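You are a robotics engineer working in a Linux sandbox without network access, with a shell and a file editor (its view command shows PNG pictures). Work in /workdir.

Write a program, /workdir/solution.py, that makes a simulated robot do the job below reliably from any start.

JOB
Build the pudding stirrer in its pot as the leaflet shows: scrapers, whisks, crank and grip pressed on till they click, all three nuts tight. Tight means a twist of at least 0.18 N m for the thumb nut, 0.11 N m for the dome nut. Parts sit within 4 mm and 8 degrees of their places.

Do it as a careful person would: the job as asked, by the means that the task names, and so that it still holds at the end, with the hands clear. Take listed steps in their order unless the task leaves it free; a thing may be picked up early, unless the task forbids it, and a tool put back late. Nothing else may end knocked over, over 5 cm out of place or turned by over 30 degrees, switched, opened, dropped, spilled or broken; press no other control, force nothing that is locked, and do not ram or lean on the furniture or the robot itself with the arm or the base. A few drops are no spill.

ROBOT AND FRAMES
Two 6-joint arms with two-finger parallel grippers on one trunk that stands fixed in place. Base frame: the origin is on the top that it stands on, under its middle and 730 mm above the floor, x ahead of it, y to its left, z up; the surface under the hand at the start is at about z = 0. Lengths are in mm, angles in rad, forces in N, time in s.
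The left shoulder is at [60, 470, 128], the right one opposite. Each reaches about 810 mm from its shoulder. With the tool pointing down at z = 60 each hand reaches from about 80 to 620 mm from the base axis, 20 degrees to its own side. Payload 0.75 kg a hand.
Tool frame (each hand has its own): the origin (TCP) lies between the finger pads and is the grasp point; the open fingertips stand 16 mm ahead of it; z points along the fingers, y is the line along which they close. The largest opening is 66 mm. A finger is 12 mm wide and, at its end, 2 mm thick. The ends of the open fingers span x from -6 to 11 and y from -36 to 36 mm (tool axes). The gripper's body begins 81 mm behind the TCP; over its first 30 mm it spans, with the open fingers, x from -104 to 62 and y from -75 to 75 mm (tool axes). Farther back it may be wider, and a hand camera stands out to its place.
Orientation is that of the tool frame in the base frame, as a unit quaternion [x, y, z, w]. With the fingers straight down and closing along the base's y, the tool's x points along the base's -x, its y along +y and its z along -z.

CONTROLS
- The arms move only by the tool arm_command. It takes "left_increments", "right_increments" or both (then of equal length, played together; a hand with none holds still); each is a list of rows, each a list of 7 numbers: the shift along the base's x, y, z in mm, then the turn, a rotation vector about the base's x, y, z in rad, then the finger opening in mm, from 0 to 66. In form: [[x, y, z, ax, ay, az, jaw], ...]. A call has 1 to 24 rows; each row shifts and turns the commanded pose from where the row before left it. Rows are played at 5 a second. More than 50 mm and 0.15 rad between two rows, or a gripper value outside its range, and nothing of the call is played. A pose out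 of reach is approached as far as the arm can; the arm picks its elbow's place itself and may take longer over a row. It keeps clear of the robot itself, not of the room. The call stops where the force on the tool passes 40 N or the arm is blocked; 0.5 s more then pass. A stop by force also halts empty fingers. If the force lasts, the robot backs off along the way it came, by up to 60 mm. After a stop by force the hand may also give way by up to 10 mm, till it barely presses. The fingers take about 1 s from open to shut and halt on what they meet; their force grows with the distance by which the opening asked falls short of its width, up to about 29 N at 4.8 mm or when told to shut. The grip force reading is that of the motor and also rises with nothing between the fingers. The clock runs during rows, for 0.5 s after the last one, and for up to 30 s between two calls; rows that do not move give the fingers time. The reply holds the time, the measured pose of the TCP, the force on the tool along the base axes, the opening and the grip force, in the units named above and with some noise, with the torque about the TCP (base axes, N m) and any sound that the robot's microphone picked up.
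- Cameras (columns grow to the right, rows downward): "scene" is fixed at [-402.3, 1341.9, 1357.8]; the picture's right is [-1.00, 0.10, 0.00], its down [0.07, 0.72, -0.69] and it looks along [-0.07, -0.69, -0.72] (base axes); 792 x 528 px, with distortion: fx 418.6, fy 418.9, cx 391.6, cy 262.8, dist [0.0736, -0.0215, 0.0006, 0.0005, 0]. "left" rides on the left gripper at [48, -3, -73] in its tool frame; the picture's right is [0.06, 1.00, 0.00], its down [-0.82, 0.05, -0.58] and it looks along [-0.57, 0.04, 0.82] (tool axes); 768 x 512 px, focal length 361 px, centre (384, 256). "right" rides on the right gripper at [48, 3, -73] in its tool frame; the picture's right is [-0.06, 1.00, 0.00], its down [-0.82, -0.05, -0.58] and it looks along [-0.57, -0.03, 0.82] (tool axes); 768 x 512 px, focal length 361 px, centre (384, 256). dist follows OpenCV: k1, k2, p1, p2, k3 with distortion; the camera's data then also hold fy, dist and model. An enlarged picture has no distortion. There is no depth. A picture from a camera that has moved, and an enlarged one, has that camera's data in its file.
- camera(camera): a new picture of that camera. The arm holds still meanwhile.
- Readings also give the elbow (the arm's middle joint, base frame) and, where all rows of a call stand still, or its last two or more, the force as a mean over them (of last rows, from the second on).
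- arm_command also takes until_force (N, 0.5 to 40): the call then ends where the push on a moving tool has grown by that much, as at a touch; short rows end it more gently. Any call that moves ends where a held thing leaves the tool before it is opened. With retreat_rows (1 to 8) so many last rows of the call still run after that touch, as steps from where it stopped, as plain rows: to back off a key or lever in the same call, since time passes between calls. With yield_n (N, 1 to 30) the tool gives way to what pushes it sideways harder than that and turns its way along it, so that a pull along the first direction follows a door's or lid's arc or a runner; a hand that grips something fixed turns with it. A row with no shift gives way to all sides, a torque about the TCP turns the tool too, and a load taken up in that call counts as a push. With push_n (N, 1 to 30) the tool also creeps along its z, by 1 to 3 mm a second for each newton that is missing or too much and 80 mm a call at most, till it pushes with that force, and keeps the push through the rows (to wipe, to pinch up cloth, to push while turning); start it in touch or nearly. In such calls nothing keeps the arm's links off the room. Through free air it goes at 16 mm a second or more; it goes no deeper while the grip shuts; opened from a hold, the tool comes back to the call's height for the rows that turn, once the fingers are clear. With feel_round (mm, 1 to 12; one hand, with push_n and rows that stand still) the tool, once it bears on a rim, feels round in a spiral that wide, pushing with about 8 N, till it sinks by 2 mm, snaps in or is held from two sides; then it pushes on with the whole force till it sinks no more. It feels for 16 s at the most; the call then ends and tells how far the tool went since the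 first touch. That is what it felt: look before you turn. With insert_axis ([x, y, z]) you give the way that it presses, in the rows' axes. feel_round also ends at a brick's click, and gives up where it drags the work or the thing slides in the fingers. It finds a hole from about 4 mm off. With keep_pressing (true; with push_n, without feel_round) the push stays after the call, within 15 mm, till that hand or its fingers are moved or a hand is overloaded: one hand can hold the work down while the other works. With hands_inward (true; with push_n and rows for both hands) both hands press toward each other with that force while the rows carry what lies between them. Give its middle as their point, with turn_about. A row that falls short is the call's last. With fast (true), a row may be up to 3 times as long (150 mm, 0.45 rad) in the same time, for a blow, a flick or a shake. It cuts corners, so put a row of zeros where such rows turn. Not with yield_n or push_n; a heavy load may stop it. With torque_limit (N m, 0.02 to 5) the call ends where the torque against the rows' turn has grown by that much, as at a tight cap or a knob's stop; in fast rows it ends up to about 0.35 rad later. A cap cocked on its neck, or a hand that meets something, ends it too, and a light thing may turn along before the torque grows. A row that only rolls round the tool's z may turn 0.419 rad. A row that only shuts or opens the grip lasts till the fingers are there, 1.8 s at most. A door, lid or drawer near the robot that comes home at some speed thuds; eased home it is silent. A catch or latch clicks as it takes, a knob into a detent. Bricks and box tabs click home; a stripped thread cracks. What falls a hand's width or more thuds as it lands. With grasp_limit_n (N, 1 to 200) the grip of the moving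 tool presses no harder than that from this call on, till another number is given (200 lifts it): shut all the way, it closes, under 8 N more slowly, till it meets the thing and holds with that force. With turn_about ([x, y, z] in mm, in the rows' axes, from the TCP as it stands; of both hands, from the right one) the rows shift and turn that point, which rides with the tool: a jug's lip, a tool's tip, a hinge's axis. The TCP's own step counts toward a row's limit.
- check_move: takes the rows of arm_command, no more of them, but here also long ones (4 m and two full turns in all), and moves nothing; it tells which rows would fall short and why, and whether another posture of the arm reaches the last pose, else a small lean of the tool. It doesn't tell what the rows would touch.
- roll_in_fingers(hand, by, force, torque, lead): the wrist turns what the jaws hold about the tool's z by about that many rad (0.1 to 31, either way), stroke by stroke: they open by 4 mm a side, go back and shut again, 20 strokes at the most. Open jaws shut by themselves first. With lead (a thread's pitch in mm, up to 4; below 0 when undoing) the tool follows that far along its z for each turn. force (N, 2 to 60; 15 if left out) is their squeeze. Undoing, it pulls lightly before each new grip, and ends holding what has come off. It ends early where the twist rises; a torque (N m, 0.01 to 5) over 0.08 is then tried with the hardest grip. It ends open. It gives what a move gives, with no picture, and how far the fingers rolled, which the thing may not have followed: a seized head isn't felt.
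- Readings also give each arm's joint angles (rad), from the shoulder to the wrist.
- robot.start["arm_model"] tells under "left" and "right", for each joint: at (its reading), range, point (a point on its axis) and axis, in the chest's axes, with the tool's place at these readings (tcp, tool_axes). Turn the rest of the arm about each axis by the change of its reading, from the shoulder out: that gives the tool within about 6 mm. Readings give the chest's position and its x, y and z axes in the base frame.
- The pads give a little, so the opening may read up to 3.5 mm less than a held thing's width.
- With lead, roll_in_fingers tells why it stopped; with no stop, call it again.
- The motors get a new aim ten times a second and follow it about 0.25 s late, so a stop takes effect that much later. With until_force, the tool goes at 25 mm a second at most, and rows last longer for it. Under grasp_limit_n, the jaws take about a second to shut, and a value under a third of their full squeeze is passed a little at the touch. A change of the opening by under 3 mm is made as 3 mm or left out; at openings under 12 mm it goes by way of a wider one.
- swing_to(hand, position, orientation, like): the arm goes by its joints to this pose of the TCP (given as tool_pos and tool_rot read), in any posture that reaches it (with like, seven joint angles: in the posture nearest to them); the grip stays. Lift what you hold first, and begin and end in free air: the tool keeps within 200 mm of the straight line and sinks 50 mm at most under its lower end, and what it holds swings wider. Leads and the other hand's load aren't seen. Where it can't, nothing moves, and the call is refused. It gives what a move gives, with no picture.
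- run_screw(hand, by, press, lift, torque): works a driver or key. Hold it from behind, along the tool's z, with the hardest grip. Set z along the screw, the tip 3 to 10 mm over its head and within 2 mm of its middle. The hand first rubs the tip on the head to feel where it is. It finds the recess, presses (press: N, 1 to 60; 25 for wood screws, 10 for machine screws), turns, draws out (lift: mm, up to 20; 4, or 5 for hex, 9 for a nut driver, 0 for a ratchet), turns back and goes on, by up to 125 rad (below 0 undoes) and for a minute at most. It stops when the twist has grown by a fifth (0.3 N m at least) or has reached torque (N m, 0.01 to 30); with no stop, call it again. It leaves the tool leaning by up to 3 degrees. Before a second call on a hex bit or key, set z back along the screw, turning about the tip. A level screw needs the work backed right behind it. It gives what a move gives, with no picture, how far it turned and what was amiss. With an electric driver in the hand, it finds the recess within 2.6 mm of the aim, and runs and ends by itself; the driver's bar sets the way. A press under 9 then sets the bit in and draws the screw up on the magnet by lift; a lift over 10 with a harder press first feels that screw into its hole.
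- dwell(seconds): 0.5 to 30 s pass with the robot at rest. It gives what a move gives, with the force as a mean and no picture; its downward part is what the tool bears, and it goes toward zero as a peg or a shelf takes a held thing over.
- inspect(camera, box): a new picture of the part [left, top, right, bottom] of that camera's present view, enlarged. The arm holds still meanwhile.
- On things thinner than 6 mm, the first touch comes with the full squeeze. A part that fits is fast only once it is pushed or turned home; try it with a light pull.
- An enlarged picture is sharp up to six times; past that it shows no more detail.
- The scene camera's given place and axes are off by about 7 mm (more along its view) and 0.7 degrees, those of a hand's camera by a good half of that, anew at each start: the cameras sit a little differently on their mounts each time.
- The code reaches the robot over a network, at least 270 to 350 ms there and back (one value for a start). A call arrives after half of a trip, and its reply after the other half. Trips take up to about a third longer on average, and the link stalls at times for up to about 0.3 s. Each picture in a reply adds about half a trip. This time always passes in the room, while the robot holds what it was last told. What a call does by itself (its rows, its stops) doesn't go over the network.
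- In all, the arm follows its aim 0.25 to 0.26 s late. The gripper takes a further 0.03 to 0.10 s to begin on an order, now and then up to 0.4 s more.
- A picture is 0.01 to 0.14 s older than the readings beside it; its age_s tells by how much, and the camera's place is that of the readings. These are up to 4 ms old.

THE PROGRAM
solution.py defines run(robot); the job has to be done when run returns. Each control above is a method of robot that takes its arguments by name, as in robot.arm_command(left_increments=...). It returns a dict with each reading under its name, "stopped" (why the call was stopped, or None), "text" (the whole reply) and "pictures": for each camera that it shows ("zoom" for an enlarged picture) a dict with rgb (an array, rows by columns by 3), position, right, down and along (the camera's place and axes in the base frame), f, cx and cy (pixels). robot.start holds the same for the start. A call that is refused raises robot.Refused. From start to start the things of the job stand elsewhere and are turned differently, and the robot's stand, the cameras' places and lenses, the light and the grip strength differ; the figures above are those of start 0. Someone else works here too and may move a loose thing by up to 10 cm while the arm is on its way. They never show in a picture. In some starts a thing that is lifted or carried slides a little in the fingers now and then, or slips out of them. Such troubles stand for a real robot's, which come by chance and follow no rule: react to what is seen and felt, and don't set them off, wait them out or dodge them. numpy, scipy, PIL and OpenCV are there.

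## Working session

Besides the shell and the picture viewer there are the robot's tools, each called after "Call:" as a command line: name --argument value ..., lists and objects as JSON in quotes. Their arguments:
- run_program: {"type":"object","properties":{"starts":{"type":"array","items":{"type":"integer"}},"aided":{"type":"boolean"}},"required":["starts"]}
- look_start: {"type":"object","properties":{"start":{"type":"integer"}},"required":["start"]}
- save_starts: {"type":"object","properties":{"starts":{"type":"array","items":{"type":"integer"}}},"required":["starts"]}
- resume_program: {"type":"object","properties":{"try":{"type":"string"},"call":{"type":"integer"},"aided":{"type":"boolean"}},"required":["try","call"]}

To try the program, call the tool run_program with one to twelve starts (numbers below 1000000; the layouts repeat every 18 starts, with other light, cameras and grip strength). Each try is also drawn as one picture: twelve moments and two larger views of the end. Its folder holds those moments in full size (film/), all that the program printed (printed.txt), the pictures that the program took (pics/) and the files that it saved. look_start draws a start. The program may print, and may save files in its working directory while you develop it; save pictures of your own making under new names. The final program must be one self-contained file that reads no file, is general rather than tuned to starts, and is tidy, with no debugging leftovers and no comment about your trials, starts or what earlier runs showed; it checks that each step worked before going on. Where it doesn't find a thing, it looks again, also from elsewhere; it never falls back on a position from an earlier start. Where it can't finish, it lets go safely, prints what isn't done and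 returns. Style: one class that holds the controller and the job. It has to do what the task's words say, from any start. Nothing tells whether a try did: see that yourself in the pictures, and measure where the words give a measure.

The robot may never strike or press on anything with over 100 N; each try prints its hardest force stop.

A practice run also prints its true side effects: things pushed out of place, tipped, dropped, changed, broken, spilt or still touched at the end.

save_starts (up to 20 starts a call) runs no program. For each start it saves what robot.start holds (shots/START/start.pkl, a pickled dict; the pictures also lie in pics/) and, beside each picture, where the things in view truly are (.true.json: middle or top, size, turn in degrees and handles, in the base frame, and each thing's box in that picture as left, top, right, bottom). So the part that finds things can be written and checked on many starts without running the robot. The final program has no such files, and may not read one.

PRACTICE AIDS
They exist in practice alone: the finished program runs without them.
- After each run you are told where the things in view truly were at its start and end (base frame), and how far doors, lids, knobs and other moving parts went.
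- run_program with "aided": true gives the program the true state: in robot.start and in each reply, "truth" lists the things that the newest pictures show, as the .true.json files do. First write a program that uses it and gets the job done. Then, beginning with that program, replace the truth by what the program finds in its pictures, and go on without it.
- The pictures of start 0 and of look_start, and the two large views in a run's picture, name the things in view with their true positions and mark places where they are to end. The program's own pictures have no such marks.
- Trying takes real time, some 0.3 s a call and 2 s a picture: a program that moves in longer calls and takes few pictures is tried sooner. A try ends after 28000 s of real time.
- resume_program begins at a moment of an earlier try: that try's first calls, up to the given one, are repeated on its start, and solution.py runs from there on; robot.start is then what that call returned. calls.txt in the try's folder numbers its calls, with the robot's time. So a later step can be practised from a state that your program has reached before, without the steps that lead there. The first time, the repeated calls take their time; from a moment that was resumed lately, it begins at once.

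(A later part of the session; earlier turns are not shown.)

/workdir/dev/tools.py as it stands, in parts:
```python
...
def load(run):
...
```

```bash
cd /workdir && cat src/20_shapes.py src/30_fitting.py src/35_finding.py
```

```text
# ---------------------------------------------------------------- shapes

def circle(radius, height, at=(0, 0), count=None):
    angles = np.linspace(0, 2 * np.pi, count or int(np.clip(4 * radius, 16, 96)), endpoint=False)
    return np.c_[at[0] + radius * np.cos(angles), at[1] + radius * np.sin(angles), np.full(len(angles), height)]


def oblong(length, width, height, corner=0.0, at=(0, 0)):
    """The outline of a level rectangle, with rounded corners where a radius is given."""
    arc = np.linspace(0, np.pi / 2, 5) if corner else [0.0]
    return np.array([np.array([at[0] + x * (length / 2 - corner), at[1] + y * (width / 2 - corner), height])
                     + corner * level(angle + quarter * np.pi / 2)
                     for quarter, (x, y) in enumerate(((1, 1), (-1, 1), (-1, -1), (1, -1))) for angle in arc])


def solid(*rings, drawn=True):
    """A convex solid from level outlines, lowest first: its planes, and its edges with their two faces."""
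    rings = np.array(rings, float)
    following = np.roll(rings, -1, 1)
    sides = unit(np.cross((following - rings)[:-1] + (following - rings)[1:], rings[1:] - rings[:-1]))
    faces = np.concatenate([np.broadcast_to(-Z, sides[:1].shape), sides, np.broadcast_to(Z, sides[:1].shape)])
    edges = np.concatenate([np.stack([rings, following, faces[:-1], faces[1:]], 2),
                            np.stack([rings[:-1], rings[1:], np.roll(sides, 1, 1), sides], 2)]).reshape(-1, 4, 3)
    normals = np.vstack([-Z, Z, sides.reshape(-1, 3)])
    planes = np.c_[normals, (normals @ rings.reshape(-1, 3).T).max(1)]
    return SimpleNamespace(planes=[planes], edges=edges if drawn else edges[:0], corners=rings.reshape(-1, 3))


def lathe(*profile, at=(0, 0), drawn=True):
    """A round solid from pairs of radius and height."""
    count = len(circle(max(radius for radius, _ in profile), 0))
    return solid(*[circle(radius, height, at, count) for radius, height in profile], drawn=drawn)


def block(length, width, low, high, corner=0.0, at=(0, 0), bevel=0.0, drawn=True):
    """A box; with a bevel, its upper and lower edges are rounded."""
    steps = [(bevel * (1 - np.sin(angle)), bevel * (1 - np.cos(angle))) for angle in np.linspace(0, np.pi / 2, 5)]
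    steps = steps if bevel else [(0, 0)]
    levels = [(inset, low + rise) for inset, rise in steps] + [(inset, high - rise) for inset, rise in steps[::-1]]
    return solid(*[oblong(length - 2 * inset, width - 2 * inset, height, corner and max(corner - inset, 0.05), at)
                   for inset, height in levels], drawn=drawn)


def mark(outline, normal):
    """A closed line on a face, such as the mouth of a hole."""
    outline = np.array(outline, float)
    normals = np.broadcast_to(normal, outline.shape)
    return SimpleNamespace(planes=[], corners=outline,
                           edges=np.stack([outline, np.roll(outline, -1, 0), normals, normals], 1))


def shape(*pieces, spacing=1.5):
    """Solids and marks joined into one body, with points spread along all edges."""
    edges = np.concatenate([piece.edges for piece in pieces])
    lengths = norm(edges[:, 1] - edges[:, 0])
    counts = np.maximum(np.round(lengths / spacing), 1).astype(int)
    owner = np.repeat(np.arange(len(edges)), counts)
    share = (np.arange(len(owner)) - (np.cumsum(counts) - counts)[owner] + 0.5) / counts[owner]
    start, end, normals = edges[owner, 0], edges[owner, 1], edges[owner, 2:]
    bend = (normals[:, 0] * normals[:, 1]).sum(1)
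    planes = [planes for piece in pieces for planes in piece.planes]
    corners = np.vstack([piece.corners for piece in pieces])
    middle, points = (corners.min(0) + corners.max(0)) / 2, start + share[:, None] * (end - start)
    hull = points[np.unique(np.round(points / (2 * spacing)), axis=0, return_index=True)[1]]
    return SimpleNamespace(points=points, tangents=unit(end - start), normals=normals, hull=hull,
                           low=corners.min(0), high=corners.max(0),
                           lengths=(lengths / counts)[owner], sharp=(bend < 0.89) | (bend > 1 - 1e-9),
                           planes=np.vstack(planes), firsts=np.cumsum([0] + [len(each) for each in planes[:-1]]),
                           corners=corners, middle=middle, radius=norm(corners - middle).max(),
                           edges=edges, owner=owner, share=share)


def moved(body, place):
    """A body as a piece of a larger shape, in which it lies at this place."""
    rotation = place[:3, :3].T
    normals = body.planes[:, :3] @ rotation
    planes = np.c_[normals, body.planes[:, 3] + normals @ place[:3, 3]]
    return SimpleNamespace(planes=np.split(planes, body.firsts[1:]), corners=apply(place, body.corners),
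                           edges=np.concatenate([apply(place, body.edges[:, :2]), body.edges[:, 2:] @ rotation], 1))


def depth_inside(body, points):
    """How deep points, given in the body's own frame, lie inside it; below 0 they are outside."""
    beyond = points @ body.planes[:, :3].T - body.planes[:, 3]
    return -np.maximum.reduceat(beyond, body.firsts, 1).min(1)


def hidden_by(body, points, eye):
    """Which points the body hides from an eye; all in the body's own frame."""
    normals = body.planes[:, :3].astype(np.float32).T
    beyond = points.astype(np.float32) @ normals - (body.planes[:, 3] - 0.05).astype(np.float32)
    slope = (eye - points).astype(np.float32) @ normals
    crossing = -beyond / np.where(np.abs(slope) < 1e-6, np.float32(1e-6), slope)
    enters = np.maximum.reduceat(np.where(slope <= -1e-6, crossing, 0), body.firsts, 1)
    leaves = np.minimum.reduceat(np.where(slope > -1e-6, crossing, 1), body.firsts, 1)
    return (np.maximum(enters, 0) < np.minimum(leaves, 1)).any(1)


def clearance(body, place, others, enough=30.0):
    """About how far a placed body keeps from other placed bodies; below 0 they overlap."""
    least = enough
    for other, there in others:
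        for first, second, into in ((body, other, inverse(there) @ place), (other, body, inverse(place) @ there)):
            points = apply(into, first.hull)
            points = points[((points > second.low - least - 1) & (points < second.high + least + 1)).all(1)]
            if len(points):
                least = min(least, -depth_inside(second, points).max())
    return least


# ---------------------------------------------------------------- fitting shapes to pictures

# How far a pose may be off: three shifts, then three turns.
LOOSE, STANDING = (20, 20, 20, 0.5, 0.5, 0.5), (10, 10, 1.5, 0.015, 0.015, 0.2)
UNMOVED, THREADED = (1, 1, 1, 0.02, 0.02, 0.02), (2, 2, 1, 0.005, 0.005, 0.001)
HELD, RESTING = (2.5, 1.2, 1.5, 0.02, 0.12, 0.06), (10, 10, 4, 0.2, 0.2, 0.2)
LIKELY = 0.38


def prepared(view):
    """The picture as smoothed log brightness, and the edge strength that stands out from its grain."""
    if not hasattr(view, "tones"):
        view.tones = cv2.GaussianBlur(np.log(view.rgb.astype(np.float32) + 20), (0, 0), 1.0)
        view.grain = max(3.0 * np.median(norm(np.diff(view.tones[::4], axis=1))), 0.02)
    return view.tones


def sample(image, pixels):
    pixels = pixels.astype(np.float32)
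    return cv2.remap(image, pixels[..., 0], pixels[..., 1], cv2.INTER_LINEAR, borderMode=cv2.BORDER_REPLICATE)


def seen_edges(body, place, view, others=(), most=350):
    """The edge points of a placed body that a picture shows, with their pixels and normals there."""
    eye = view.pose[:3, 3]
    own_eye = apply(inverse(place), eye)
    facing = np.einsum("nkj,nj->nk", body.normals, own_eye - body.points) > 0
    chosen = np.flatnonzero((facing[:, 0] != facing[:, 1]) | (facing[:, 0] & body.sharp))
    pixels = project(view, apply(place, body.points[chosen]))
    chosen = chosen[((pixels > 3) & (pixels < PICTURE - 4)).all(1)]
    chosen = chosen[::len(chosen) // most + 1]
    for other, there in ((body, place), *others, *view.fingers):
        back = inverse(there)
        chosen = chosen[~hidden_by(other, apply(back @ place, body.points[chosen]), apply(back, eye))]
    points = apply(place, body.points[chosen])
    pixels = project(view, points)
    along = project(view, points + 0.1 * body.tangents[chosen] @ place[:3, :3].T) - pixels
    scale = view.f / np.maximum(apply(inverse(view.pose), points)[:, 2], 1.0)
    return SimpleNamespace(points=points, pixels=pixels, normals=unit(along)[:, ::-1] * (1, -1), scale=scale,
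                           weights=body.lengths[chosen] * norm(along) / (0.1 * scale), chosen=chosen)


def edge_candidates(view, edges, span):
    """Offsets and strengths of the picture's edges across each edge point."""
    steps = np.arange(-span, span + 1.0)
    across = edges.pixels[:, None] + steps[:, None] * edges.normals[:, None]
    aside = edges.normals[:, None, ::-1] * (2.0, -2.0)
    profile = sum(sample(prepared(view), across + side * aside) for side in (-1, 0, 1)) / 3
    slope = norm(profile[:, 2:] - profile[:, :-2]) / 2
    before, here, after = slope[:, :-2], slope[:, 1:-1], slope[:, 2:]
    peak = (here > before) & (here >= after)
    offsets = steps[2:-2] + peak * 0.5 * (after - before) / np.maximum(2 * here - before - after, 1e-9)
    return offsets, peak * here ** 2 / (here ** 2 + view.grain ** 2)


def fit_shape(body, place, views, others=(), reach=3.0, play=LOOSE, axes=None):
    """Refine a pose on the pictures' edges; returns it with the share of edges that agree.

    play is how far the pose is expected to be off, along and about the given axes. Each
    picture may also slide a little, for what the calibration leaves over.
    """
    axes = np.eye(3) if axes is None else axes[:3, :3]
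    stiffness = np.r_[1 / np.array(play, float) ** 2, np.full(2 * len(views), 1 / 0.25 ** 2)]
    total, score = np.zeros(len(stiffness)), 0.0
    for width in [reach / 1.8 ** k for k in range(9) if reach / 1.8 ** k > 0.3] + [0.22, 0.18]:
        middle, blocks = apply(place, body.middle), []
        for k, view in enumerate(views):
            edges = seen_edges(body, place, view, others)
            if len(edges.points) < 5:
                continue
            sight = edges.points - view.pose[:3, 3]
            normal = unit(np.cross(sight, edges.normals[:, ::-1] * (1, -1) @ view.pose[:3, :2].T))
            normal *= np.sign((normal * (edges.normals @ view.pose[:3, :2].T)).sum(1))[:, None]
            per_mm = ((project(view, edges.points + 0.1 * normal) - edges.pixels) * edges.normals).sum(1) / 0.1
            spread = np.maximum(width, 0.9 / per_mm)
            offsets, strengths = edge_candidates(view, edges, int(np.median(per_mm * (2.5 * spread + 0.6))) + 3)
            rows = np.zeros((len(normal), len(total)))
            rows[:, :6] = np.c_[normal @ axes, np.cross(edges.points - middle, normal) @ axes]
            rows[:, 6 + 2 * k:8 + 2 * k] = edges.normals
            blocks.append((rows, offsets / per_mm[:, None], strengths, spread, edges.weights / edges.weights.sum()))
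        if not blocks:
            return place, 0.0
        total_before, step = np.r_[total[:6], np.zeros(len(total) - 6)], np.r_[np.zeros(6), total[6:]]
        for _ in range(4):
            system, pull, scores = np.diag(stiffness), -stiffness * total_before, []
            for rows, offsets, strengths, spread, weights in blocks:
                likely = strengths * np.exp(-0.5 * ((offsets - (rows @ step)[:, None]) / spread[:, None]) ** 2)
                best = likely.argmax(1)[:, None]
                likely, offset = (np.take_along_axis(values, best, 1)[:, 0] for values in (likely, offsets))
                weight = 40 * weights * likely / (likely + 0.25) / spread ** 2
                system, pull = system + rows.T @ (rows * weight[:, None]), pull + rows.T @ (weight * offset)
                scores.append(weights @ likely)
            step, score = np.linalg.solve(system, pull), np.sum(scores) / len(views)
        total = total_before + step
        place = pose(axes @ step[:3]) @ about(middle, turn(axes @ step[3:6])) @ place
    return place, score


# ---------------------------------------------------------------- finding shapes

CELL, LAYER, LAYERS = 2.5, 5.0, 28


def shown(view, points, screens, margin=25):
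    """Which points a picture shows from steeply above, past the fingers and other screening bodies."""
    eye, pixels = view.pose[:3, 3], project(view, points)
    seen = ((pixels > margin) & (pixels < PICTURE - margin)).all(1) & (unit(eye - points)[:, 2] > 0.72)
    for body, place in (*view.fingers, *screens):
        back = inverse(place)
        seen[seen] = ~hidden_by(body, apply(back, points[seen]), apply(back, eye))
    return seen


def crests(tones, grain, spread):
    """A picture's edges, blurred a little. Each is a complex number: its strength, and twice the angle of its normal."""
    edges = ((cv2.Sobel(tones, -1, 1, 0, scale=1 / 8) + 1j * cv2.Sobel(tones, -1, 0, 1, scale=1 / 8)) ** 2).sum(2)
    strength, angle = np.abs(edges), np.angle(edges) / 2
    here, across = np.dstack(np.indices(edges.shape)[::-1]), np.dstack([np.cos(angle), np.sin(angle)])
    edges *= (strength > sample(strength, here + across)) & (strength > sample(strength, here - across))
    return ndimage.gaussian_filter(2.2 * spread * edges / (strength + grain ** 2), spread)


def tints(view, pixels):
    """By how much some pixels are lighter than their surroundings, as logarithms of red, green and blue."""
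    step = round(4 * view.f / FOCAL)
    if not hasattr(view, "around"):
        coarse = np.ascontiguousarray(view.rgb[step // 2::step, step // 2::step])
        view.around = cv2.medianBlur(coarse, 21).astype(np.float32)
    here = np.maximum(np.exp(sample(prepared(view), pixels)) - 20, 0)
    return np.log((here + 4) / (sample(view.around, pixels / step - 0.5) + 4))


def laid_flat(view, screens):
    """A picture laid flat on the table round the spot under the camera: its weight there, its edges and its tints."""
    half, eye = 160, view.pose[:3, 3]
    plane = pose((*(eye[:2] - half * CELL), 0)) @ np.diag([CELL / 2, CELL / 2, 1, 1])
    pixels = project(view, apply(plane, np.mgrid[:4 * half, :4 * half, :1].T[0])).clip(-9, 999)
    coarse = apply(plane, np.mgrid[:half // 2, :half // 2, :1].T.reshape(-1, 3) * 8 + (3, 3, 12))
    seen = ndimage.binary_erosion(shown(view, coarse, screens, 3).reshape(half // 2, -1))
    weight = (seen * unit(eye - coarse)[:, 2].reshape(seen.shape) ** 4).repeat(4, 0).repeat(4, 1).astype(np.float32)
    edges = crests(sample(prepared(view), pixels), 1.5 * view.grain, 1.4)[::2, ::2]
    edges -= ndimage.gaussian_filter(edges * weight, 7) / (ndimage.gaussian_filter(weight, 7) + 0.001)
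    return np.dstack([np.ones_like(weight), edges.real, edges.imag, tints(view, pixels[::2, ::2])]) * weight[..., None]


def evidence(views, spots, screens):
    """The level edges and the tints that pictures agree on round some spots, in fiftieths, for each layer of height."""
    low = spots[:, :2].min(0) - 40
    size = np.ceil((spots[:, :2].max(0) + 40 - low) / CELL).astype(int)
    flats, layers = [laid_flat(view, screens) for view in views], []
    for layer in range(LAYERS):
        sums = np.zeros((size[1], size[0], 6), np.float32)
        for flat, eye in zip(flats, (view.pose[:3, 3] for view in views)):
            scale = eye[2] / (eye[2] - layer * LAYER)
            warp = np.c_[scale * np.eye(2), scale * (low - eye[:2]) / CELL + len(flat) / 2]
            sums += cv2.warpAffine(flat, warp, tuple(size), flags=cv2.INTER_LINEAR | cv2.WARP_INVERSE_MAP)
        layers.append(np.round(50 * sums[..., 1:] / (sums[..., :1] + 0.15)).clip(-127, 127).astype(np.int8))
    return SimpleNamespace(low=low, views=views, screens=screens, layers=layers)


def stencil(body, rest):
    """Evenly spread points on the edges that a resting body shows from above, and the headings of their normals."""
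    view = SimpleNamespace(pose=shift(z=1500) @ turn(np.pi * X), f=1500.0, centre=PICTURE / 2, fingers=[])
    edges = seen_edges(body, rest, view, most=2000)
    order = np.argsort(np.arctan2(*edges.points[:, :2].T))
    shares = np.cumsum(edges.weights[order])
    count = int(np.clip(shares[-1] / 4, 30, 90))
    chosen = order[np.searchsorted(shares, (np.arange(count) + 0.5) / count * shares[-1])]
    return edges.points[chosen], -np.arctan2(edges.normals[chosen, 1], edges.normals[chosen, 0])


@lru_cache(maxsize=None)
def core(kind):
    """Some points well inside a part."""
    body = BODIES[kind]
    points = np.random.default_rng(0).uniform(body.low, body.high, (3000, 3))
    return points[np.argsort(-np.minimum(depth_inside(body, points), 2.5), kind="stable")[:24]]


def rests(kind):
    """The ways in which a part can lie with its middle over the origin: pairs of a pose and the yaws to turn that by."""
    body, symmetry = BULKS[kind], KINDS[kind].symmetry if kind in KINDS else 2
    for tilt, floor in product(LOOKS[kind].tilts, LOOKS[kind].floors):
        tilted = turn(np.radians(tilt) * X)
        period = 2 * np.pi if tilt % 180 else symmetry and 2 * np.pi / symmetry
        yield (shift(*-apply(tilted, body.middle)[:2], floor - apply(tilted, body.corners)[:, 2].min()) @ tilted,
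               np.linspace(0, period, int(period * body.radius / 5.5) + 1, endpoint=False))


def matches(field, kind):
    """The poses of a part that agree best with the evidence, best first."""
    body, tint = BODIES[kind], LOOKS[kind].tint
    pad, (rows, columns) = int(body.radius / CELL) + 2, field.layers[0].shape[:2]

    @lru_cache(maxsize=None)
    def votes(layer, sector):
        values = (0.4 * np.clip(field.layers[layer][..., 2:] @ tint, -25, 50) if sector is None
                  else field.layers[layer][..., :2] @ np.float32(level(np.pi * sector / 6)[:2]))
        return np.pad(np.round(values).clip(-127, 127).astype(np.int8), pad)

    def mean_vote(points, sectors):
        total = np.zeros((rows, columns), np.int16)
        for (x, y, z), sector in zip(np.round(points / (CELL, CELL, LAYER)).astype(int), sectors):
            total += votes(min(z, LAYERS - 1), sector)[pad + y:pad + y + rows, pad + x:pad + x + columns]
        return total / np.float32(len(points))

    best, which, places = np.zeros((rows, columns)), np.zeros((rows, columns), int), []
    for rest, yaws in rests(kind):
        outline, normals = stencil(body, rest)
        for yaw in yaws:
            score = (mean_vote(apply(turn(yaw * Z), outline), np.round((normals + yaw) * 12 / np.pi).astype(int) % 12)
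                     + mean_vote(apply(turn(yaw * Z) @ rest, core(kind)), [None] * len(core(kind))))
            which[score > best] = len(places)
            best = np.maximum(best, score)
            places.append(turn(yaw * Z) @ rest)
    peaks = np.argwhere((best == ndimage.maximum_filter(best, 11)) & (best > 0))
    return [shift(*field.low + CELL * np.array([column, row])) @ places[which[row, column]]
            for row, column in peaks[np.argsort(-best[tuple(peaks.T)])[:100]]]


def sweep(kind, place, views):
    """Guesses at the pose of a part that lies anyhow near a place, by the edges that the pictures show there."""
    body, found = BODIES[kind], []
    spot, steps = apply(place, body.middle), np.array(list(product(np.arange(-14, 15, 2), np.arange(-14, 15, 2), [0])))
    maps, offsets = [], []
    for view in views:
        scale, centre = view.f / norm(spot - view.pose[:3, 3]), project(view, spot)
        span, step = 1.5 * (body.radius + 25) * scale, max(scale / 2, 1.0)
        window = centre + np.mgrid[-span:span:step, -span:span:step].T
        edges = crests(sample(prepared(view), window), view.grain * step ** 0.5, max(1.2 * scale / step, 1.2))
        maps.append((np.dstack([edges.real, edges.imag]), step))
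        offsets.append(project(view, spot + steps) - centre - window[0, 0])
    for rest, yaws in rests(kind):
        for yaw in yaws:
            guess, scores = shift(*spot[:2]) @ turn(yaw * Z) @ rest, np.zeros(len(steps))
            for view, (picture, step), offset in zip(views, maps, offsets):
                edges = seen_edges(body, guess, view, most=120)
                if len(edges.points) > 4:
                    angles = 2 * np.arctan2(*edges.normals.T[::-1])
                    weights = np.c_[np.cos(angles), np.sin(angles)] * edges.weights[:, None] / edges.weights.sum()
                    scores += np.tensordot(sample(picture, (edges.pixels + offset[:, None]) / step), weights)
            found.append((scores.max(), pose(steps[scores.argmax()]) @ guess))
    guesses = []
    for _, guess in sorted(found, key=lambda item: -item[0]):
        if len(guesses) < 4 and all(np.abs(guess - other)[:3, :3].max() > 0.35 for other in guesses):
            guesses.append(guess)
    return guesses + [about(spot, turn(np.pi * Z)) @ place]


def colour_score(kind, place, views):
    """How well the pictures show a part's colour where it is placed, up to 1."""
    inside = apply(place, core(kind))
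    return np.mean([np.clip(tints(view, project(view, inside)[None]) @ LOOKS[kind].tint, -0.5, 1) for view in views])


def overlaps(kind, place, others):
    """Whether a placed part would lie within one of some other placed bodies."""
    return any((depth_inside(body, apply(inverse(there) @ place, core(kind))) > -4).mean() > 0.2 for body, there in others)


def floor(supports, points):
    """The height of the table or board under each of some points."""
    points = points * (1, 1, 0) + 2 * Z
    return np.max([np.where(depth_inside(body, apply(inverse(place), points)) > 0, body.high[2], 0.0)
                   for body, place in supports], axis=0)


def fit_loose(kind, place, views, supports, others=()):
    """Fit a part that may lie otherwise than guessed; it is scored by its edges, its colour and how it is borne."""
    guesses = [place] + (sweep(kind, place, views) if len(LOOKS[kind].tilts) > 1 else [])
    guesses += [place @ turn(np.pi / 2 * Z)] * (kind == "paddle")
    finds = []
    for place, score in (fit_shape(BODIES[kind], guess, views, others, 3.5, RESTING) for guess in guesses):
        points = apply(place, BULKS[kind].corners)
        afloat = abs((points[:, 2] - floor(supports, points)).min()) - (12 if kind == "bridge" else 4)
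        score += 0.4 * colour_score(kind, place, views) - np.clip(0.04 * afloat, 0, 0.2)
        finds.append(SimpleNamespace(kind=kind, place=place, score=score))
    return max(finds, key=lambda find: find.score)


def candidates(field, kinds, supports, others=()):
    """Where parts of some kinds may lie, apart from each other and from some placed bodies; best first."""
    finds, kept = [], []
    for kind in kinds:
        places = [place for place in matches(field, kind) if not overlaps(kind, place, others)]
        for place in places[:9 if len(LOOKS[kind].tilts) > 1 else 4]:
            middle = apply(place, BODIES[kind].middle)
            views = sorted((view for view in field.views if shown(view, middle[None], field.screens)[0]),
                           key=lambda view: norm(view.pose[:3, 3] - middle))[:8 if kind in BOARDS else 4]
            finds += [fit_loose(kind, place, views, supports)] if views else []
    for find in sorted(finds, key=lambda find: -find.score):
        if not overlaps(find.kind, find.place, [*others, *((BULKS[each.kind], each.place) for each in kept)]):
            kept.append(find)
    return kept


def levelling(feet):
    """The motion that brings some points of a nearly level plane to z = 0."""
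    slope_x, slope_y, height = np.linalg.lstsq(np.c_[feet[:, :2], np.ones(len(feet))], feet[:, 2], rcond=None)[0]
    return swing((-slope_x, -slope_y, 1), Z) @ shift(z=-height)


def facing(place, direction):
    """Of the two poses of a part that looks the same after half a turn, the one whose x is nearer to a direction."""
    return place if place[:3, 0] @ direction > 0 else place @ turn(np.pi * Z)
```

```bash
cd /workdir && cat dev/devlog.py dev/full.py dev/off.py dev/twist.py dev/sumrun.sh dev/trace.py dev/show.py; ls runs | tail -30
```

```text
import pickle, time, sys, traceback, base64, zlib
import ctypes, os
    for _n in ('scipy_openblas_set_num_threads64_','scipy_openblas_set_num_threads','openblas_set_num_threads'):
        try: getattr(ctypes.CDLL(_l),_n)(1)
        except (AttributeError,OSError): pass
cv2.setNumThreads(1)
np.set_printoptions(precision=2,suppress=True,linewidth=200)
class Log:
    def __init__(s,robot):
        s._r=robot; s.start=robot.start; s.Refused=robot.Refused; s._f=open('log.pkl','wb'); s.tag=''; s.n=0; s.npic=0; s.T={}; s.truth=None; s._put('start',{},robot.start)
    def _put(s,n,kw,r):
        q={k:v for k,v in r.items() if k!='pictures'}
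        q['pictures']={c:{a:b for a,b in p.items() if a!='rgb'} for c,p in r.get('pictures',{}).items()}
        if r.get('truth'): s.truth=r['truth']
        if n!='start': s.npic+=len(q['pictures'])
        pickle.dump((n,kw,q,s.tag),s._f); s._f.flush()
    def __getattr__(s,n):
        def call(**kw):
            r=getattr(s._r,n)(**kw); s.n+=1; s._put(n,kw,r); return r
        return call
def brief(x):
    if isinstance(x,Part): return x.kind
    if isinstance(x,np.ndarray) and x.shape==(4,4): return 'T'+str(np.round(x[:3,3],1)).replace('  ',' ')
    if isinstance(x,(float,np.floating)): return '%.2f'%x
    if isinstance(x,(str,int,bool,np.bool_)) or x is None: return str(x)
    if isinstance(x,np.ndarray) and x.size<7: return str(x)
    if isinstance(x,tuple) and len(x)<5: return '('+','.join(map(brief,x))+')'
    return '.'
def traced(name,extra=None):
    def f(s,*a,**k):
        t=time.process_time(); r=getattr(StirrerBuilder,name)(s,*a,**k)
        s.note('  '+name,*map(brief,a),'->',brief(r),extra(s,a,r) if extra else '','%.0fs'%(time.process_time()-t) if time.process_time()-t>8 else '')
        return r
    return f
def heard(s): return [l[:75] for l in s.reply['text'].splitlines() if l.startswith(('the','heard','stopped'))]
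def relpos(s,a,r): return f"{(s.tool(a[0])@s.arms[a[0]].hold-a[1])[:3,3]} {heard(s)}"
def lean(T): return '%.0f'%np.degrees(angle_between(T[:3,2],-Z))
_fit=fit_shape; DEV=None; _loose=fit_loose; _cand=candidates
def quiet(f):
    def g(*a,**k):
        if not DEV: return f(*a,**k)
        v=DEV.verbose; DEV.verbose=False
        try: return f(*a,**k)
        finally: DEV.verbose=v
    return g
fit_loose=quiet(_loose); candidates=quiet(_cand)
def fit_shape(body,place,views,others=(),reach=3.0,play=LOOSE,axes=None):
    p,sc=_fit(body,place,views,others,reach,play,axes)
    if DEV and DEV.verbose:
        k=[n for n,b in BODIES.items() if b is body] or ['group']; A=np.eye(3) if axes is None else axes[:3,:3]
        DEV.note('    fit',k[0],[v.index for v in views],'%.2f'%sc,'at',p[:3,3],'d',(apply(p,body.middle)-apply(place,body.middle))@A,'r',np.round(np.degrees(rotation_between(place,p)@A),1),'tilt %.1f yaw %.1f'%(np.degrees(angle_between(p[:3,2],Z)),np.degrees(heading(p[:3,0]))))
    return p,sc
class Dev(StirrerBuilder):
    verbose=True
    def __init__(s,robot):
        global DEV
        s._v=open('views.pkl','wb'); s._out=open('out.txt','w'); DEV=s; s.n0=0
        log=Log(robot)
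        if globals().get('BLOB'): log.start=dict(log.start,pictures={h:dict(position=[0,0,0],right=[1,0,0],down=[0,1,0],along=[0,0,1]) for h in HANDS})
        super().__init__(log)
    def photograph(s,hand,box=None):
        v=super().photograph(hand,box); v.index=s.robot.npic-1; v.call=s.robot.n; v.tag=s.robot.tag
        pickle.dump({**{k:x for k,x in vars(v).items() if k not in('rgb','fingers')},'grips':[(round(a.width),f[1]) for a,f in zip(s.arms.values(),v.fingers)],'truth':s.robot.truth},s._v); s._v.flush()
        return v
    def note(s,*text):
        if isinstance(text[0],Exception): text=('TROUBLE',*text,[f.name for f in traceback.extract_tb(text[0].__traceback__) if f.name!='f'][1:])
        print(f"[{s.robot.n+s.n0} {s.reply['clock']:.0f}s]",*text,file=s._out,flush=True)
    choose_grasp=traced('choose_grasp',lambda s,a,r:'lean '+lean(r[1]))
    take_hold=traced('take_hold',lambda s,a,r:f'w {s.arms[a[0]].width} span {span_between(a[1].kind,s.arms[a[0]].hold):.1f}')
    clip_on=traced('clip_on',lambda s,a,r:f'{s.clicked} {relpos(s,(a[0],a[2]),r)}'); settle=traced('settle'); lower=traced('lower',relpos); feel_home=traced('feel_home',relpos)
    plan_hand_over=traced('plan_hand_over'); set_down=traced('set_down'); fetch=traced('fetch',lambda s,a,r:'lean '+lean(s.arms[r[0]].hold))
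    sits_right=traced('sits_right',lambda s,a,r:str((inverse(a[1])@a[0].place)[:3,3])); press_home=traced('press_home'); plan_pot=traced('plan_pot')
    search=traced('search'); pull_tight=traced('pull_tight'); draw_back=traced('draw_back')
    def roll(s,hand,angle,*a,**k):
        r=super().roll(hand,angle,*a,**k)
        if angle>0 and not k.get('fast'): s.note('  roll',hand,'%.2f'%angle,r,'tw %.2f j6 %.2f'%(s.twist(hand),s.arms[hand].joints[5]),s.tool(hand)[:3,3],heard(s))
        return r
    def push(s,hand):
        p=s.tool(hand)[:3,3]; o=s.order; F=[]
        def order(h,rows,**k): r=o(h,rows,**k); F.append((s.arms[h].force.round().tolist(),(s.tool(h)[:3,3]-p).round(1).tolist())); return r
        s.order=order
        try: super().push(hand)
        finally: del s.order; s.note('  push',hand,s.clicked,F)
    def wind(s,hand,wound):
        a=s.arms[hand].axis; T=s.tool(hand); super().wind(hand,wound); s.note('  wind',hand,wound,'drift',(s.tool(hand)-T)[:3,3],(s.tool(hand)-T)[:2,2]*1000,'axis change',(s.arms[hand].axis-a)*1000)
    def true(s,name):
        return [t for t in s.robot.truth or [] if NAMES.get(t['name'])==name]
    def dump_cal(s):
        for h,a in s.arms.items():
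            s.note(h,'off',np.degrees(a.offset),'mount',a.mount[:3,3],np.degrees(rotation_between(a.given_mount,a.mount)),'base',a.base[:3,3],np.degrees(rotation_between(np.eye(4),a.base)))
NAMES={'stirring pot':'pot','stirrer paddle':'paddle','half lid':'lid','wooden bridge':'bridge','shaft bush':'bush','pot scraper':'scraper','whisk cage':'whisk','thumb nut':'thumb nut','stirrer crank':'crank','dome nut':'dome nut','wooden grip':'grip'}
def true_guesses(t):
    k=NAMES[t['name']]; b=BODIES[k]
    return [pose(t['centre'])@turn(np.radians(t['yaw'])*Z)@turn(np.radians(t['tilt']*sg)*X)@pose(-b.middle) for sg in ((1,-1) if 3<t['tilt']<177 else (1,))]
def true_fixtures(b):
    y0,plane=b.y0,b.plane
    b.supports=[(shape(block(2000,3000,-50,0),spacing=100),pose()),(shape(block(260,310,0,10),spacing=3),shift(363,y0+295)),(shape(block(280,310,0,10),spacing=3),shift(363,y0-305))]
    b.fixtures=[(shape(block(440,330,0,30),spacing=5),plane)]+[(shape(lathe((100,0),(100,25)),lathe((65,0),(65,150)),spacing=5),shift(*a.base[:2,3])) for a in b.arms.values()]+[(shape(lathe((52,0),(52,110)),lathe((25,0),(25,330),at=(-35,0)),spacing=5),shift(20,5))]
def state(b):
    ix=lambda p:None if p is None else b.parts.index(p)
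    return {'arms':{h:dict(vars(a),held=ix(a.held)) for h,a in b.arms.items()},'parts':[dict(vars(p),base=ix(p.base)) for p in b.parts],
        'extra':{k:v for k,v in vars(b).items() if k not in('arms','parts','robot','_v','_out','reply','fixtures','supports','stands','n0')},
        'boards':[(next(k for k,x in BODIES.items() if x is o),p) for o,p in b.supports[1:]],'leaflet':b.fixtures[0][1],'stands':[p for _,p in b.stands]}
def checkpoint(b,name):
    pickle.dump(state(b),open(f'ck_{name}.pkl','wb')); b.note('CHECKPOINT',name,'call',b.robot.n+b.n0)
def restore(b,st):
    b.parts=[Part(p['kind'],p['place']) for p in st['parts']]; ob=lambda i:None if i is None else b.parts[i]
    for q,p in zip(b.parts,st['parts']): vars(q).update(p,base=ob(p['base']))
    for h,a in st['arms'].items(): vars(b.arms[h]).update(a,held=ob(a['held']))
    vars(b).update(st['extra'])
    if 'leaflet' not in st: return true_fixtures(b)
    b.supports=[(TABLE,pose())]+[(BODIES[k],p) for k,p in st['boards']]; b.stands=[(BULKS['bridge'],p) for p in st['stands']]
    b.fixtures=[(LEAFLET,st['leaflet']),(TRUNK,pose())]+[(ARM_FOOT,shift(*a.shoulder[:2,3])) for a in b.arms.values()]
def start(robot,cls=None):
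    b=Dev(robot)
    if BLOB: restore(b,pickle.loads(zlib.decompress(base64.b64decode(BLOB)))); b.n0=N0; return b
    plane=b.calibrate(); b.dump_cal(); b.robot.tag='full'; b.verbose=False; t=time.time(); b.survey(plane); b.verbose=True; b.robot.tag=''; b.step=0
    T=[t for t in robot.start.get('truth') or [] if t['name'] in NAMES]
    b.note('SURVEY %.0fs'%(time.time()-t),os.environ.get('OPENBLAS_NUM_THREADS'),[(p.kind,*apply(p.place,BODIES[p.kind].middle).round().astype(int).tolist(),int(np.degrees(angle_between(p.place[:3,2],Z))),int(min([norm((apply(p.place,BODIES[p.kind].middle)-t['centre'])[:2]) for t in T if NAMES[t['name']]==p.kind]+[999]))) for p in b.parts]); return b
def truth_report(b):
    b.robot.camera(camera='scene')
    b.note('TRUTH',[(NAMES[t['name']],*[int(c) for c in t['centre']],int(t['yaw']),t['tilt']) for t in b.robot.truth or [] if t['name'] in NAMES and t['centre'][2]>35 or 'pot' in t['name']])
def run_steps(b,until=99):
    try:
        for k,(name,step) in enumerate(b.steps()):
            if k<b.step or k>until: continue
            checkpoint(b,f's{k}'); t=time.time(); b.note('=== STEP',k,name); step(); b.step=k+1; b.note('done %.0fs real, cpu %.0f'%(time.time()-t,time.process_time()))
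    except Exception: b.note(traceback.format_exc())
    for h in HANDS:
        try: b.park(h)
        except Trouble: pass
    truth_report(b)
def run(robot):
    run_steps(start(robot))
"""offline helper: builds a controller at a moment of a run without a robot"""
import sys,pickle,os,types
sys.path.insert(0,'/workdir/dev')
from tools import *
def module():
    m=types.ModuleType('sol'); sys.modules['sol']=m
    src=''.join(open(f).read() for f in sorted(glob.glob('/workdir/src/*.py')))+'\n\n'+open('/workdir/dev/devlog.py').read()
    open('/tmp/sol_off.py','w').write(src)
    exec(compile(src,'/tmp/sol_off.py','exec'),vars(m)); return m
class Fake:
    class Refused(Exception): pass
    def __init__(s,start): s.start=start
def at(run,ck,call=None,m=None):
    m=m or module(); L,_=load(run)
    b=m.StirrerBuilder(Fake(dict(L[0][2],pictures={h:dict(position=[0,0,0],right=[1,0,0],down=[0,1,0],along=[0,0,1]) for h in ('left','right')})))
    m.restore(b,pickle.load(open(f'{run}/ck_{ck}.pkl','rb')))
    if call:
        r=[l[2] for l in L[:call+1] if 'left_joint angles' in l[2]][-1]; b.take_readings(r)
    b.note=lambda *t:print(*t)
    return b,m,L
def layout(m,s):
    """uncalibrated controller with the true parts of a saved start"""
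    st=pickle.load(open(f'/workdir/shots/{s}/start.pkl','rb')); b=m.StirrerBuilder(Fake(st))
    T=json.load(open(f'/workdir/shots/{s}/pics/000_scene.true.json'))['things']
    b.parts=[m.Part(m.NAMES[t['name']],m.true_guesses(t)[0]) for t in T if t['name'] in m.NAMES]
    b.y0=b.the('paddle').place[1,3]-275
    n=np.array([.866,0,-.5]); a=m.unit(np.cross(n,m.Z)); b.plane=m.pose((637,b.y0,133),np.c_[a,np.cross(n,a),n]); m.true_fixtures(b)
    return b
def pviews(m,run):
    V={}
    for v in views(run):
        v.fingers=[(m.fingers(w),T) for w,T in v.grips]; V[v.index]=v
    return V
import re
def fits(run,kind,n=3):
    """(call, view indices, score, position, tilt, yaw) of logged fits"""
    out={}
    for l in open(run+'/out.txt'):
        g=re.match(r'\[(\d+) \d+s\]\s+fit %s \[([\d, ]+)\] (\S+) at \[([^\]]+)\].* tilt (\S+) yaw (\S+)'%kind,l)
        if g and len(g[2].split(','))==n:
            k=tuple(map(int,g[2].split(','))); e=(int(g[1]),k,float(g[3]),np.array(g[4].split(),float),float(g[5]),float(g[6]))
            if k not in out or e[2]>out[k][2]: out[k]=e
    return list(out.values())
def run(robot):
    b=start(robot); hand=min(HANDS,key=lambda h:abs(b.arms[h].width-25)); a=b.arms[hand]
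    a.axis=read_tool(a,a.joints)[:3,2]; a.lead=np.zeros(6); a.jaw=0; a.held=None
    def show():
        T=b.reply.get('truth') or []; p=np.array(b.reply[hand+'_tool_pos'])
        t=min([t for t in T if 'nut' in t['name']],key=lambda t:norm(t['centre']-p)); P=[t['yaw'] for t in T if t['name']==('stirring pot' if 'thumb' in t['name'] else 'stirrer crank')]
        return '%.2f(%d/%d)%s'%(b.twist(hand),t['yaw'],P[0] if P else 999,[l for l in b.reply['text'].splitlines() if l.startswith('heard')] or '')
    for ang,n in ((-0.03,40),(0.03,75)):
        out=[]
        for k in range(n):
            try: StirrerBuilder.roll(b,hand,ang)
            except Trouble as t: out.append(str(t)[25:60])
            out.append(show())
        print(ang,' '.join(out))
#!/bin/bash
for r in "$@"; do echo "## $r"; grep -E "TROUBLE|=== STEP|^\[.*done|search|Trouble|Error" $r/out.txt | awk '/=== STEP/{printf "%s%s:%s ", "", $5,$6; s=$1; next} /done .*real/{sub(/\[/,"",$1); sub(/\[/,"",s); printf "(%d) ", $1-s; next} {printf "\n   %s\n", substr($0,1,230)}'; echo; done
"""trace.py run ck n0 first last hand: tool poses of calls"""
import sys; sys.path.insert(0,'/workdir/dev')
from off import *
run,ck,n0,a,c,h=sys.argv[1:7]; n0,a,c=int(n0),int(a),int(c)
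b,m,L=at(run,ck)
for i in range(a,c+1):
    n,kw,r,_=L[i-n0]
    if 'left_joint angles' not in r: print(i,n); continue
    b.take_readings(r); T=b.tool(h); rows=np.array(kw.get(h+'_increments',[[0]*7]))
    print(i,len(rows),rows[:,:6].sum(0),rows[-1,6],'| tcp',T[:3,3],'ax',T[:3,2],'j6 %.2f'%b.arms[h].joints[5],'w',b.arms[h].width,'F',b.arms[h].force,'T',r[h+'_ft_torque'],(r['stopped'] or '')[:40])
"""show.py run out cols i j k ...: montage of the program's pictures"""
import sys; sys.path.insert(0,'/workdir/dev')
from tools import *
run,out,cols=sys.argv[1:4]; V={v.index:v for v in views(run)}
ims=[]
for i in map(int,sys.argv[4:]):
    im=V[i].rgb; im=(np.clip(im/max(np.percentile(im,99),60),0,1)**0.7*255).astype(np.uint8); im=cv2.resize(im,(512,341),interpolation=cv2.INTER_AREA); cv2.putText(im,str(i),(5,20),0,.7,(0,255,255),2); ims.append(im)
montage(ims,int(cols),out)
036_start30
036_start31
036_start32
036_start33
036_start34
036_start35
037_start0
037_start1
037_start2
037_start3
037_start5
037_start6
037_start7
037_start8
038_start0
038_start1
038_start2
038_start3
038_start5
038_start6
039_start10
039_start11
039_start2
039_start5
039_start6
039_start7
039_start8
039_start9
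040_start11
041_start11
```

```bash
cd /workdir && cp -r src /tmp/src_039 && cat > /tmp/a.py <<'E'
import sys,pickle,glob,numpy as np
sys.path.insert(0,'/workdir/dev')
np.set_printoptions(precision=1,suppress=True)
for f in sorted(glob.glob('/workdir/runs/03[789]_start*/ck_s0.pkl')):
    st=pickle.load(open(f,'rb'))
    if 'leaflet' not in st: continue
    L=st['leaflet']; n=L[:3,2]; p=L[:3,3]
    print(f[14:26],p,n*100,'foot',(n@p-n[1]*p[1])/n[0],[ (k,b[:2,3]) for k,b in st['boards']])
E
python3 /tmp/a.py; cat src/10_calibration.py | head -60
```

```text
037_start0/c [626.6 123.7 156.4] [ 83.1  -3.4 -55.6] foot 521.9852257692758 [('wide board', array([ 365.4, -193.8])), ('narrow board', array([363., 409.]))]
037_start1/c [632.9 120.6 153.9] [ 87.9   4.7 -47.4] foot 549.8421208892831 [('wide board', array([ 362.8, -180.4])), ('narrow board', array([373.1, 407.8]))]
037_start2/c [629.5 -41.1 153.4] [ 90.6  -0.7 -42.3] foot 557.8125904037657 [('wide board', array([ 370.9, -390.1])), ('narrow board', array([369.7, 210.2]))]
037_start3/c [620.7 -15.1 147.7] [ 86.3  -2.7 -50.4] foot 534.4293766199015 [('wide board', array([ 370. , -339.1])), ('narrow board', array([367.4, 259.7]))]
037_start7/c [627.  121.2 150.2] [ 84.1  -1.6 -54.1] foot 530.2325802793331 [('wide board', array([ 362.9, -193.2])), ('narrow board', array([366.4, 406.5]))]
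037_start8/c [626.8 -68.7 153.2] [ 84.5   0.9 -53.5] foot 529.6493837133901 [('wide board', array([ 367.4, -389.4])), ('narrow board', array([365.4, 210.4]))]
038_start0/c [625.4 125.9 154.8] [ 83.1  -3.6 -55.6] foot 521.8759978564636 [('narrow board', array([362.9, 408.8])), ('wide board', array([ 365.4, -193.7]))]
038_start1/c [631.3 119.9 149.8] [ 87.9   4.6 -47.4] foot 550.4953815375252 [('wide board', array([ 363.5, -180.8])), ('narrow board', array([372.3, 407.8]))]
038_start2/c [630.3 -43.3 156. ] [ 90.6  -0.3 -42.3] foot 557.5614635906034 [('narrow board', array([369.2, 208.6])), ('wide board', array([ 371. , -389.3]))]
038_start3/c [621.8   1.8 151.4] [ 86.2  -2.9 -50.7] foot 532.7181973716418 [('wide board', array([ 370.7, -340. ])), ('narrow board', array([367.5, 260. ]))]
039_start10/ [630.1  -7.7 156.4] [ 88.5  -1.1 -46.5] foot 547.9873310539651 [('wide board', array([ 362.7, -339.1])), ('narrow board', array([362.1, 261.9]))]
039_start11/ [619.7 -63.5 147. ] [ 81.4   1.6 -58. ] foot 514.8792834371357 [('wide board', array([ 353.7, -390.7])), ('narrow board', array([365.5, 209.8]))]
039_start2/c [631.8 -29.8 155.1] [ 90.8  -0.2 -42. ] foot 560.0459087017034 [('wide board', array([ 371.9, -390.8])), ('narrow board', array([370.3, 209.5]))]
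039_start5/c [620.4 -44.8 138.7] [ 82.7   0.3 -56.2] foot 526.1116733777965 [('narrow board', array([372.3, 212. ])), ('wide board', array([ 371.4, -388.5]))]
039_start6/c [633.8 -38.9 137.5] [ 88.6   4.1 -46.1] foot 562.2515119481658 [('narrow board', array([369.1, 205.9])), ('wide board', array([ 354.2, -389.3]))]
039_start7/c [627.  121.2 150.2] [ 84.1  -1.6 -54.1] foot 530.2325620056329 [('wide board', array([ 363.6, -193.3])), ('narrow board', array([367.5, 406.5]))]
039_start8/c [627.1 -67.  153.2] [ 84.5   0.9 -53.5] foot 530.1352305448834 [('wide board', array([ 367.1, -388.7])), ('narrow board', array([364.8, 210.5]))]
039_start9/c [623.6  70.8 133.2] [ 82.5   6.6 -56.2] foot 532.836663512891 [('wide board', array([ 362.7, -291.4])), ('narrow board', array([369.3, 308.9]))]
# ---------------------------------------------------------------- pictures

def lens(view):
    return np.array([[view.f, 0, view.centre[0]], [0, view.f, view.centre[1]], [0, 0, 1]])


def project(view, points):
    """Pixels of base-frame points."""
    local = apply(inverse(view.pose), points)
    return view.f * local[..., :2] / np.maximum(local[..., 2:], 1.0) + view.centre


def rays(view, pixels):
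    """Base-frame directions through pixels."""
    flat = (np.asarray(pixels, float) - view.centre) / view.f
    return unit(np.concatenate([flat, np.ones_like(flat[..., :1])], -1) @ view.pose[:3, :3].T)


def onto_level(view, pixels, height):
    """Where the rays through pixels meet a level plane."""
    along, origin = rays(view, pixels), view.pose[:3, 3]
    return origin + along * ((height - origin[2]) / np.minimum(along[..., 2], -1e-3))[..., None]


def plane_to_pixels(view, plane):
    """The homography from a plane's x and y to a picture."""
    return lens(view) @ (inverse(view.pose) @ plane)[:3, [0, 1, 3]]


# ---------------------------------------------------------------- calibration on the leaflet

def print_features(view, plane=None):
    """Features of a picture, taken from a square-on view of the plane where one is given."""
    grey = cv2.cvtColor(view.rgb, cv2.COLOR_RGB2GRAY)
    to_pixels = np.eye(3)
    if plane is not None:
        to_pixels = plane_to_pixels(view, plane) @ np.array([[0.7, 0, -280], [0, 0.7, -210], [0, 0, 1]])
        grey = cv2.warpPerspective(grey, to_pixels, (800, 600), flags=cv2.INTER_CUBIC | cv2.WARP_INVERSE_MAP)
    grey = cv2.convertScaleAbs(grey, alpha=200 / max(np.percentile(grey, 95), 20))
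    keys, descriptors = cv2.SIFT_create(1000, contrastThreshold=0.02,
                                        enable_precise_upscale=True).detectAndCompute(grey, None)
    spots = np.array([key.pt for key in keys]).reshape(-1, 2)
    pixels = np.c_[spots, np.ones(len(spots))] @ to_pixels.T
    return SimpleNamespace(spots=spots, pixels=pixels[:, :2] / pixels[:, 2:], descriptors=descriptors)


def match_print(first, second, most=60):
    """Pixel pairs that show the same spots of one flat print in two pictures."""
    none = np.zeros((0, 2)), np.zeros((0, 2))
    if min(len(first.spots), len(second.spots)) < 30:
        return none
    matches = cv2.BFMatcher().knnMatch(first.descriptors, second.descriptors, k=2)
    a, b = np.array([(best.queryIdx, best.trainIdx) for best, second_best in matches
                     if best.distance < 0.7 * second_best.distance], int).reshape(-1, 2).T
    moved = norm(first.pixels[a] - second.pixels[b]) > 3
    a, b = a[moved], b[moved]
    agree = cv2.findHomography(first.spots[a], second.spots[b], cv2.RANSAC, 1.2)[1] if len(a) >= 25 else None
    if agree is None or agree.sum() < 25:
        return none
    kept = np.random.default_rng(0).permutation(np.flatnonzero(agree))[:most]
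```

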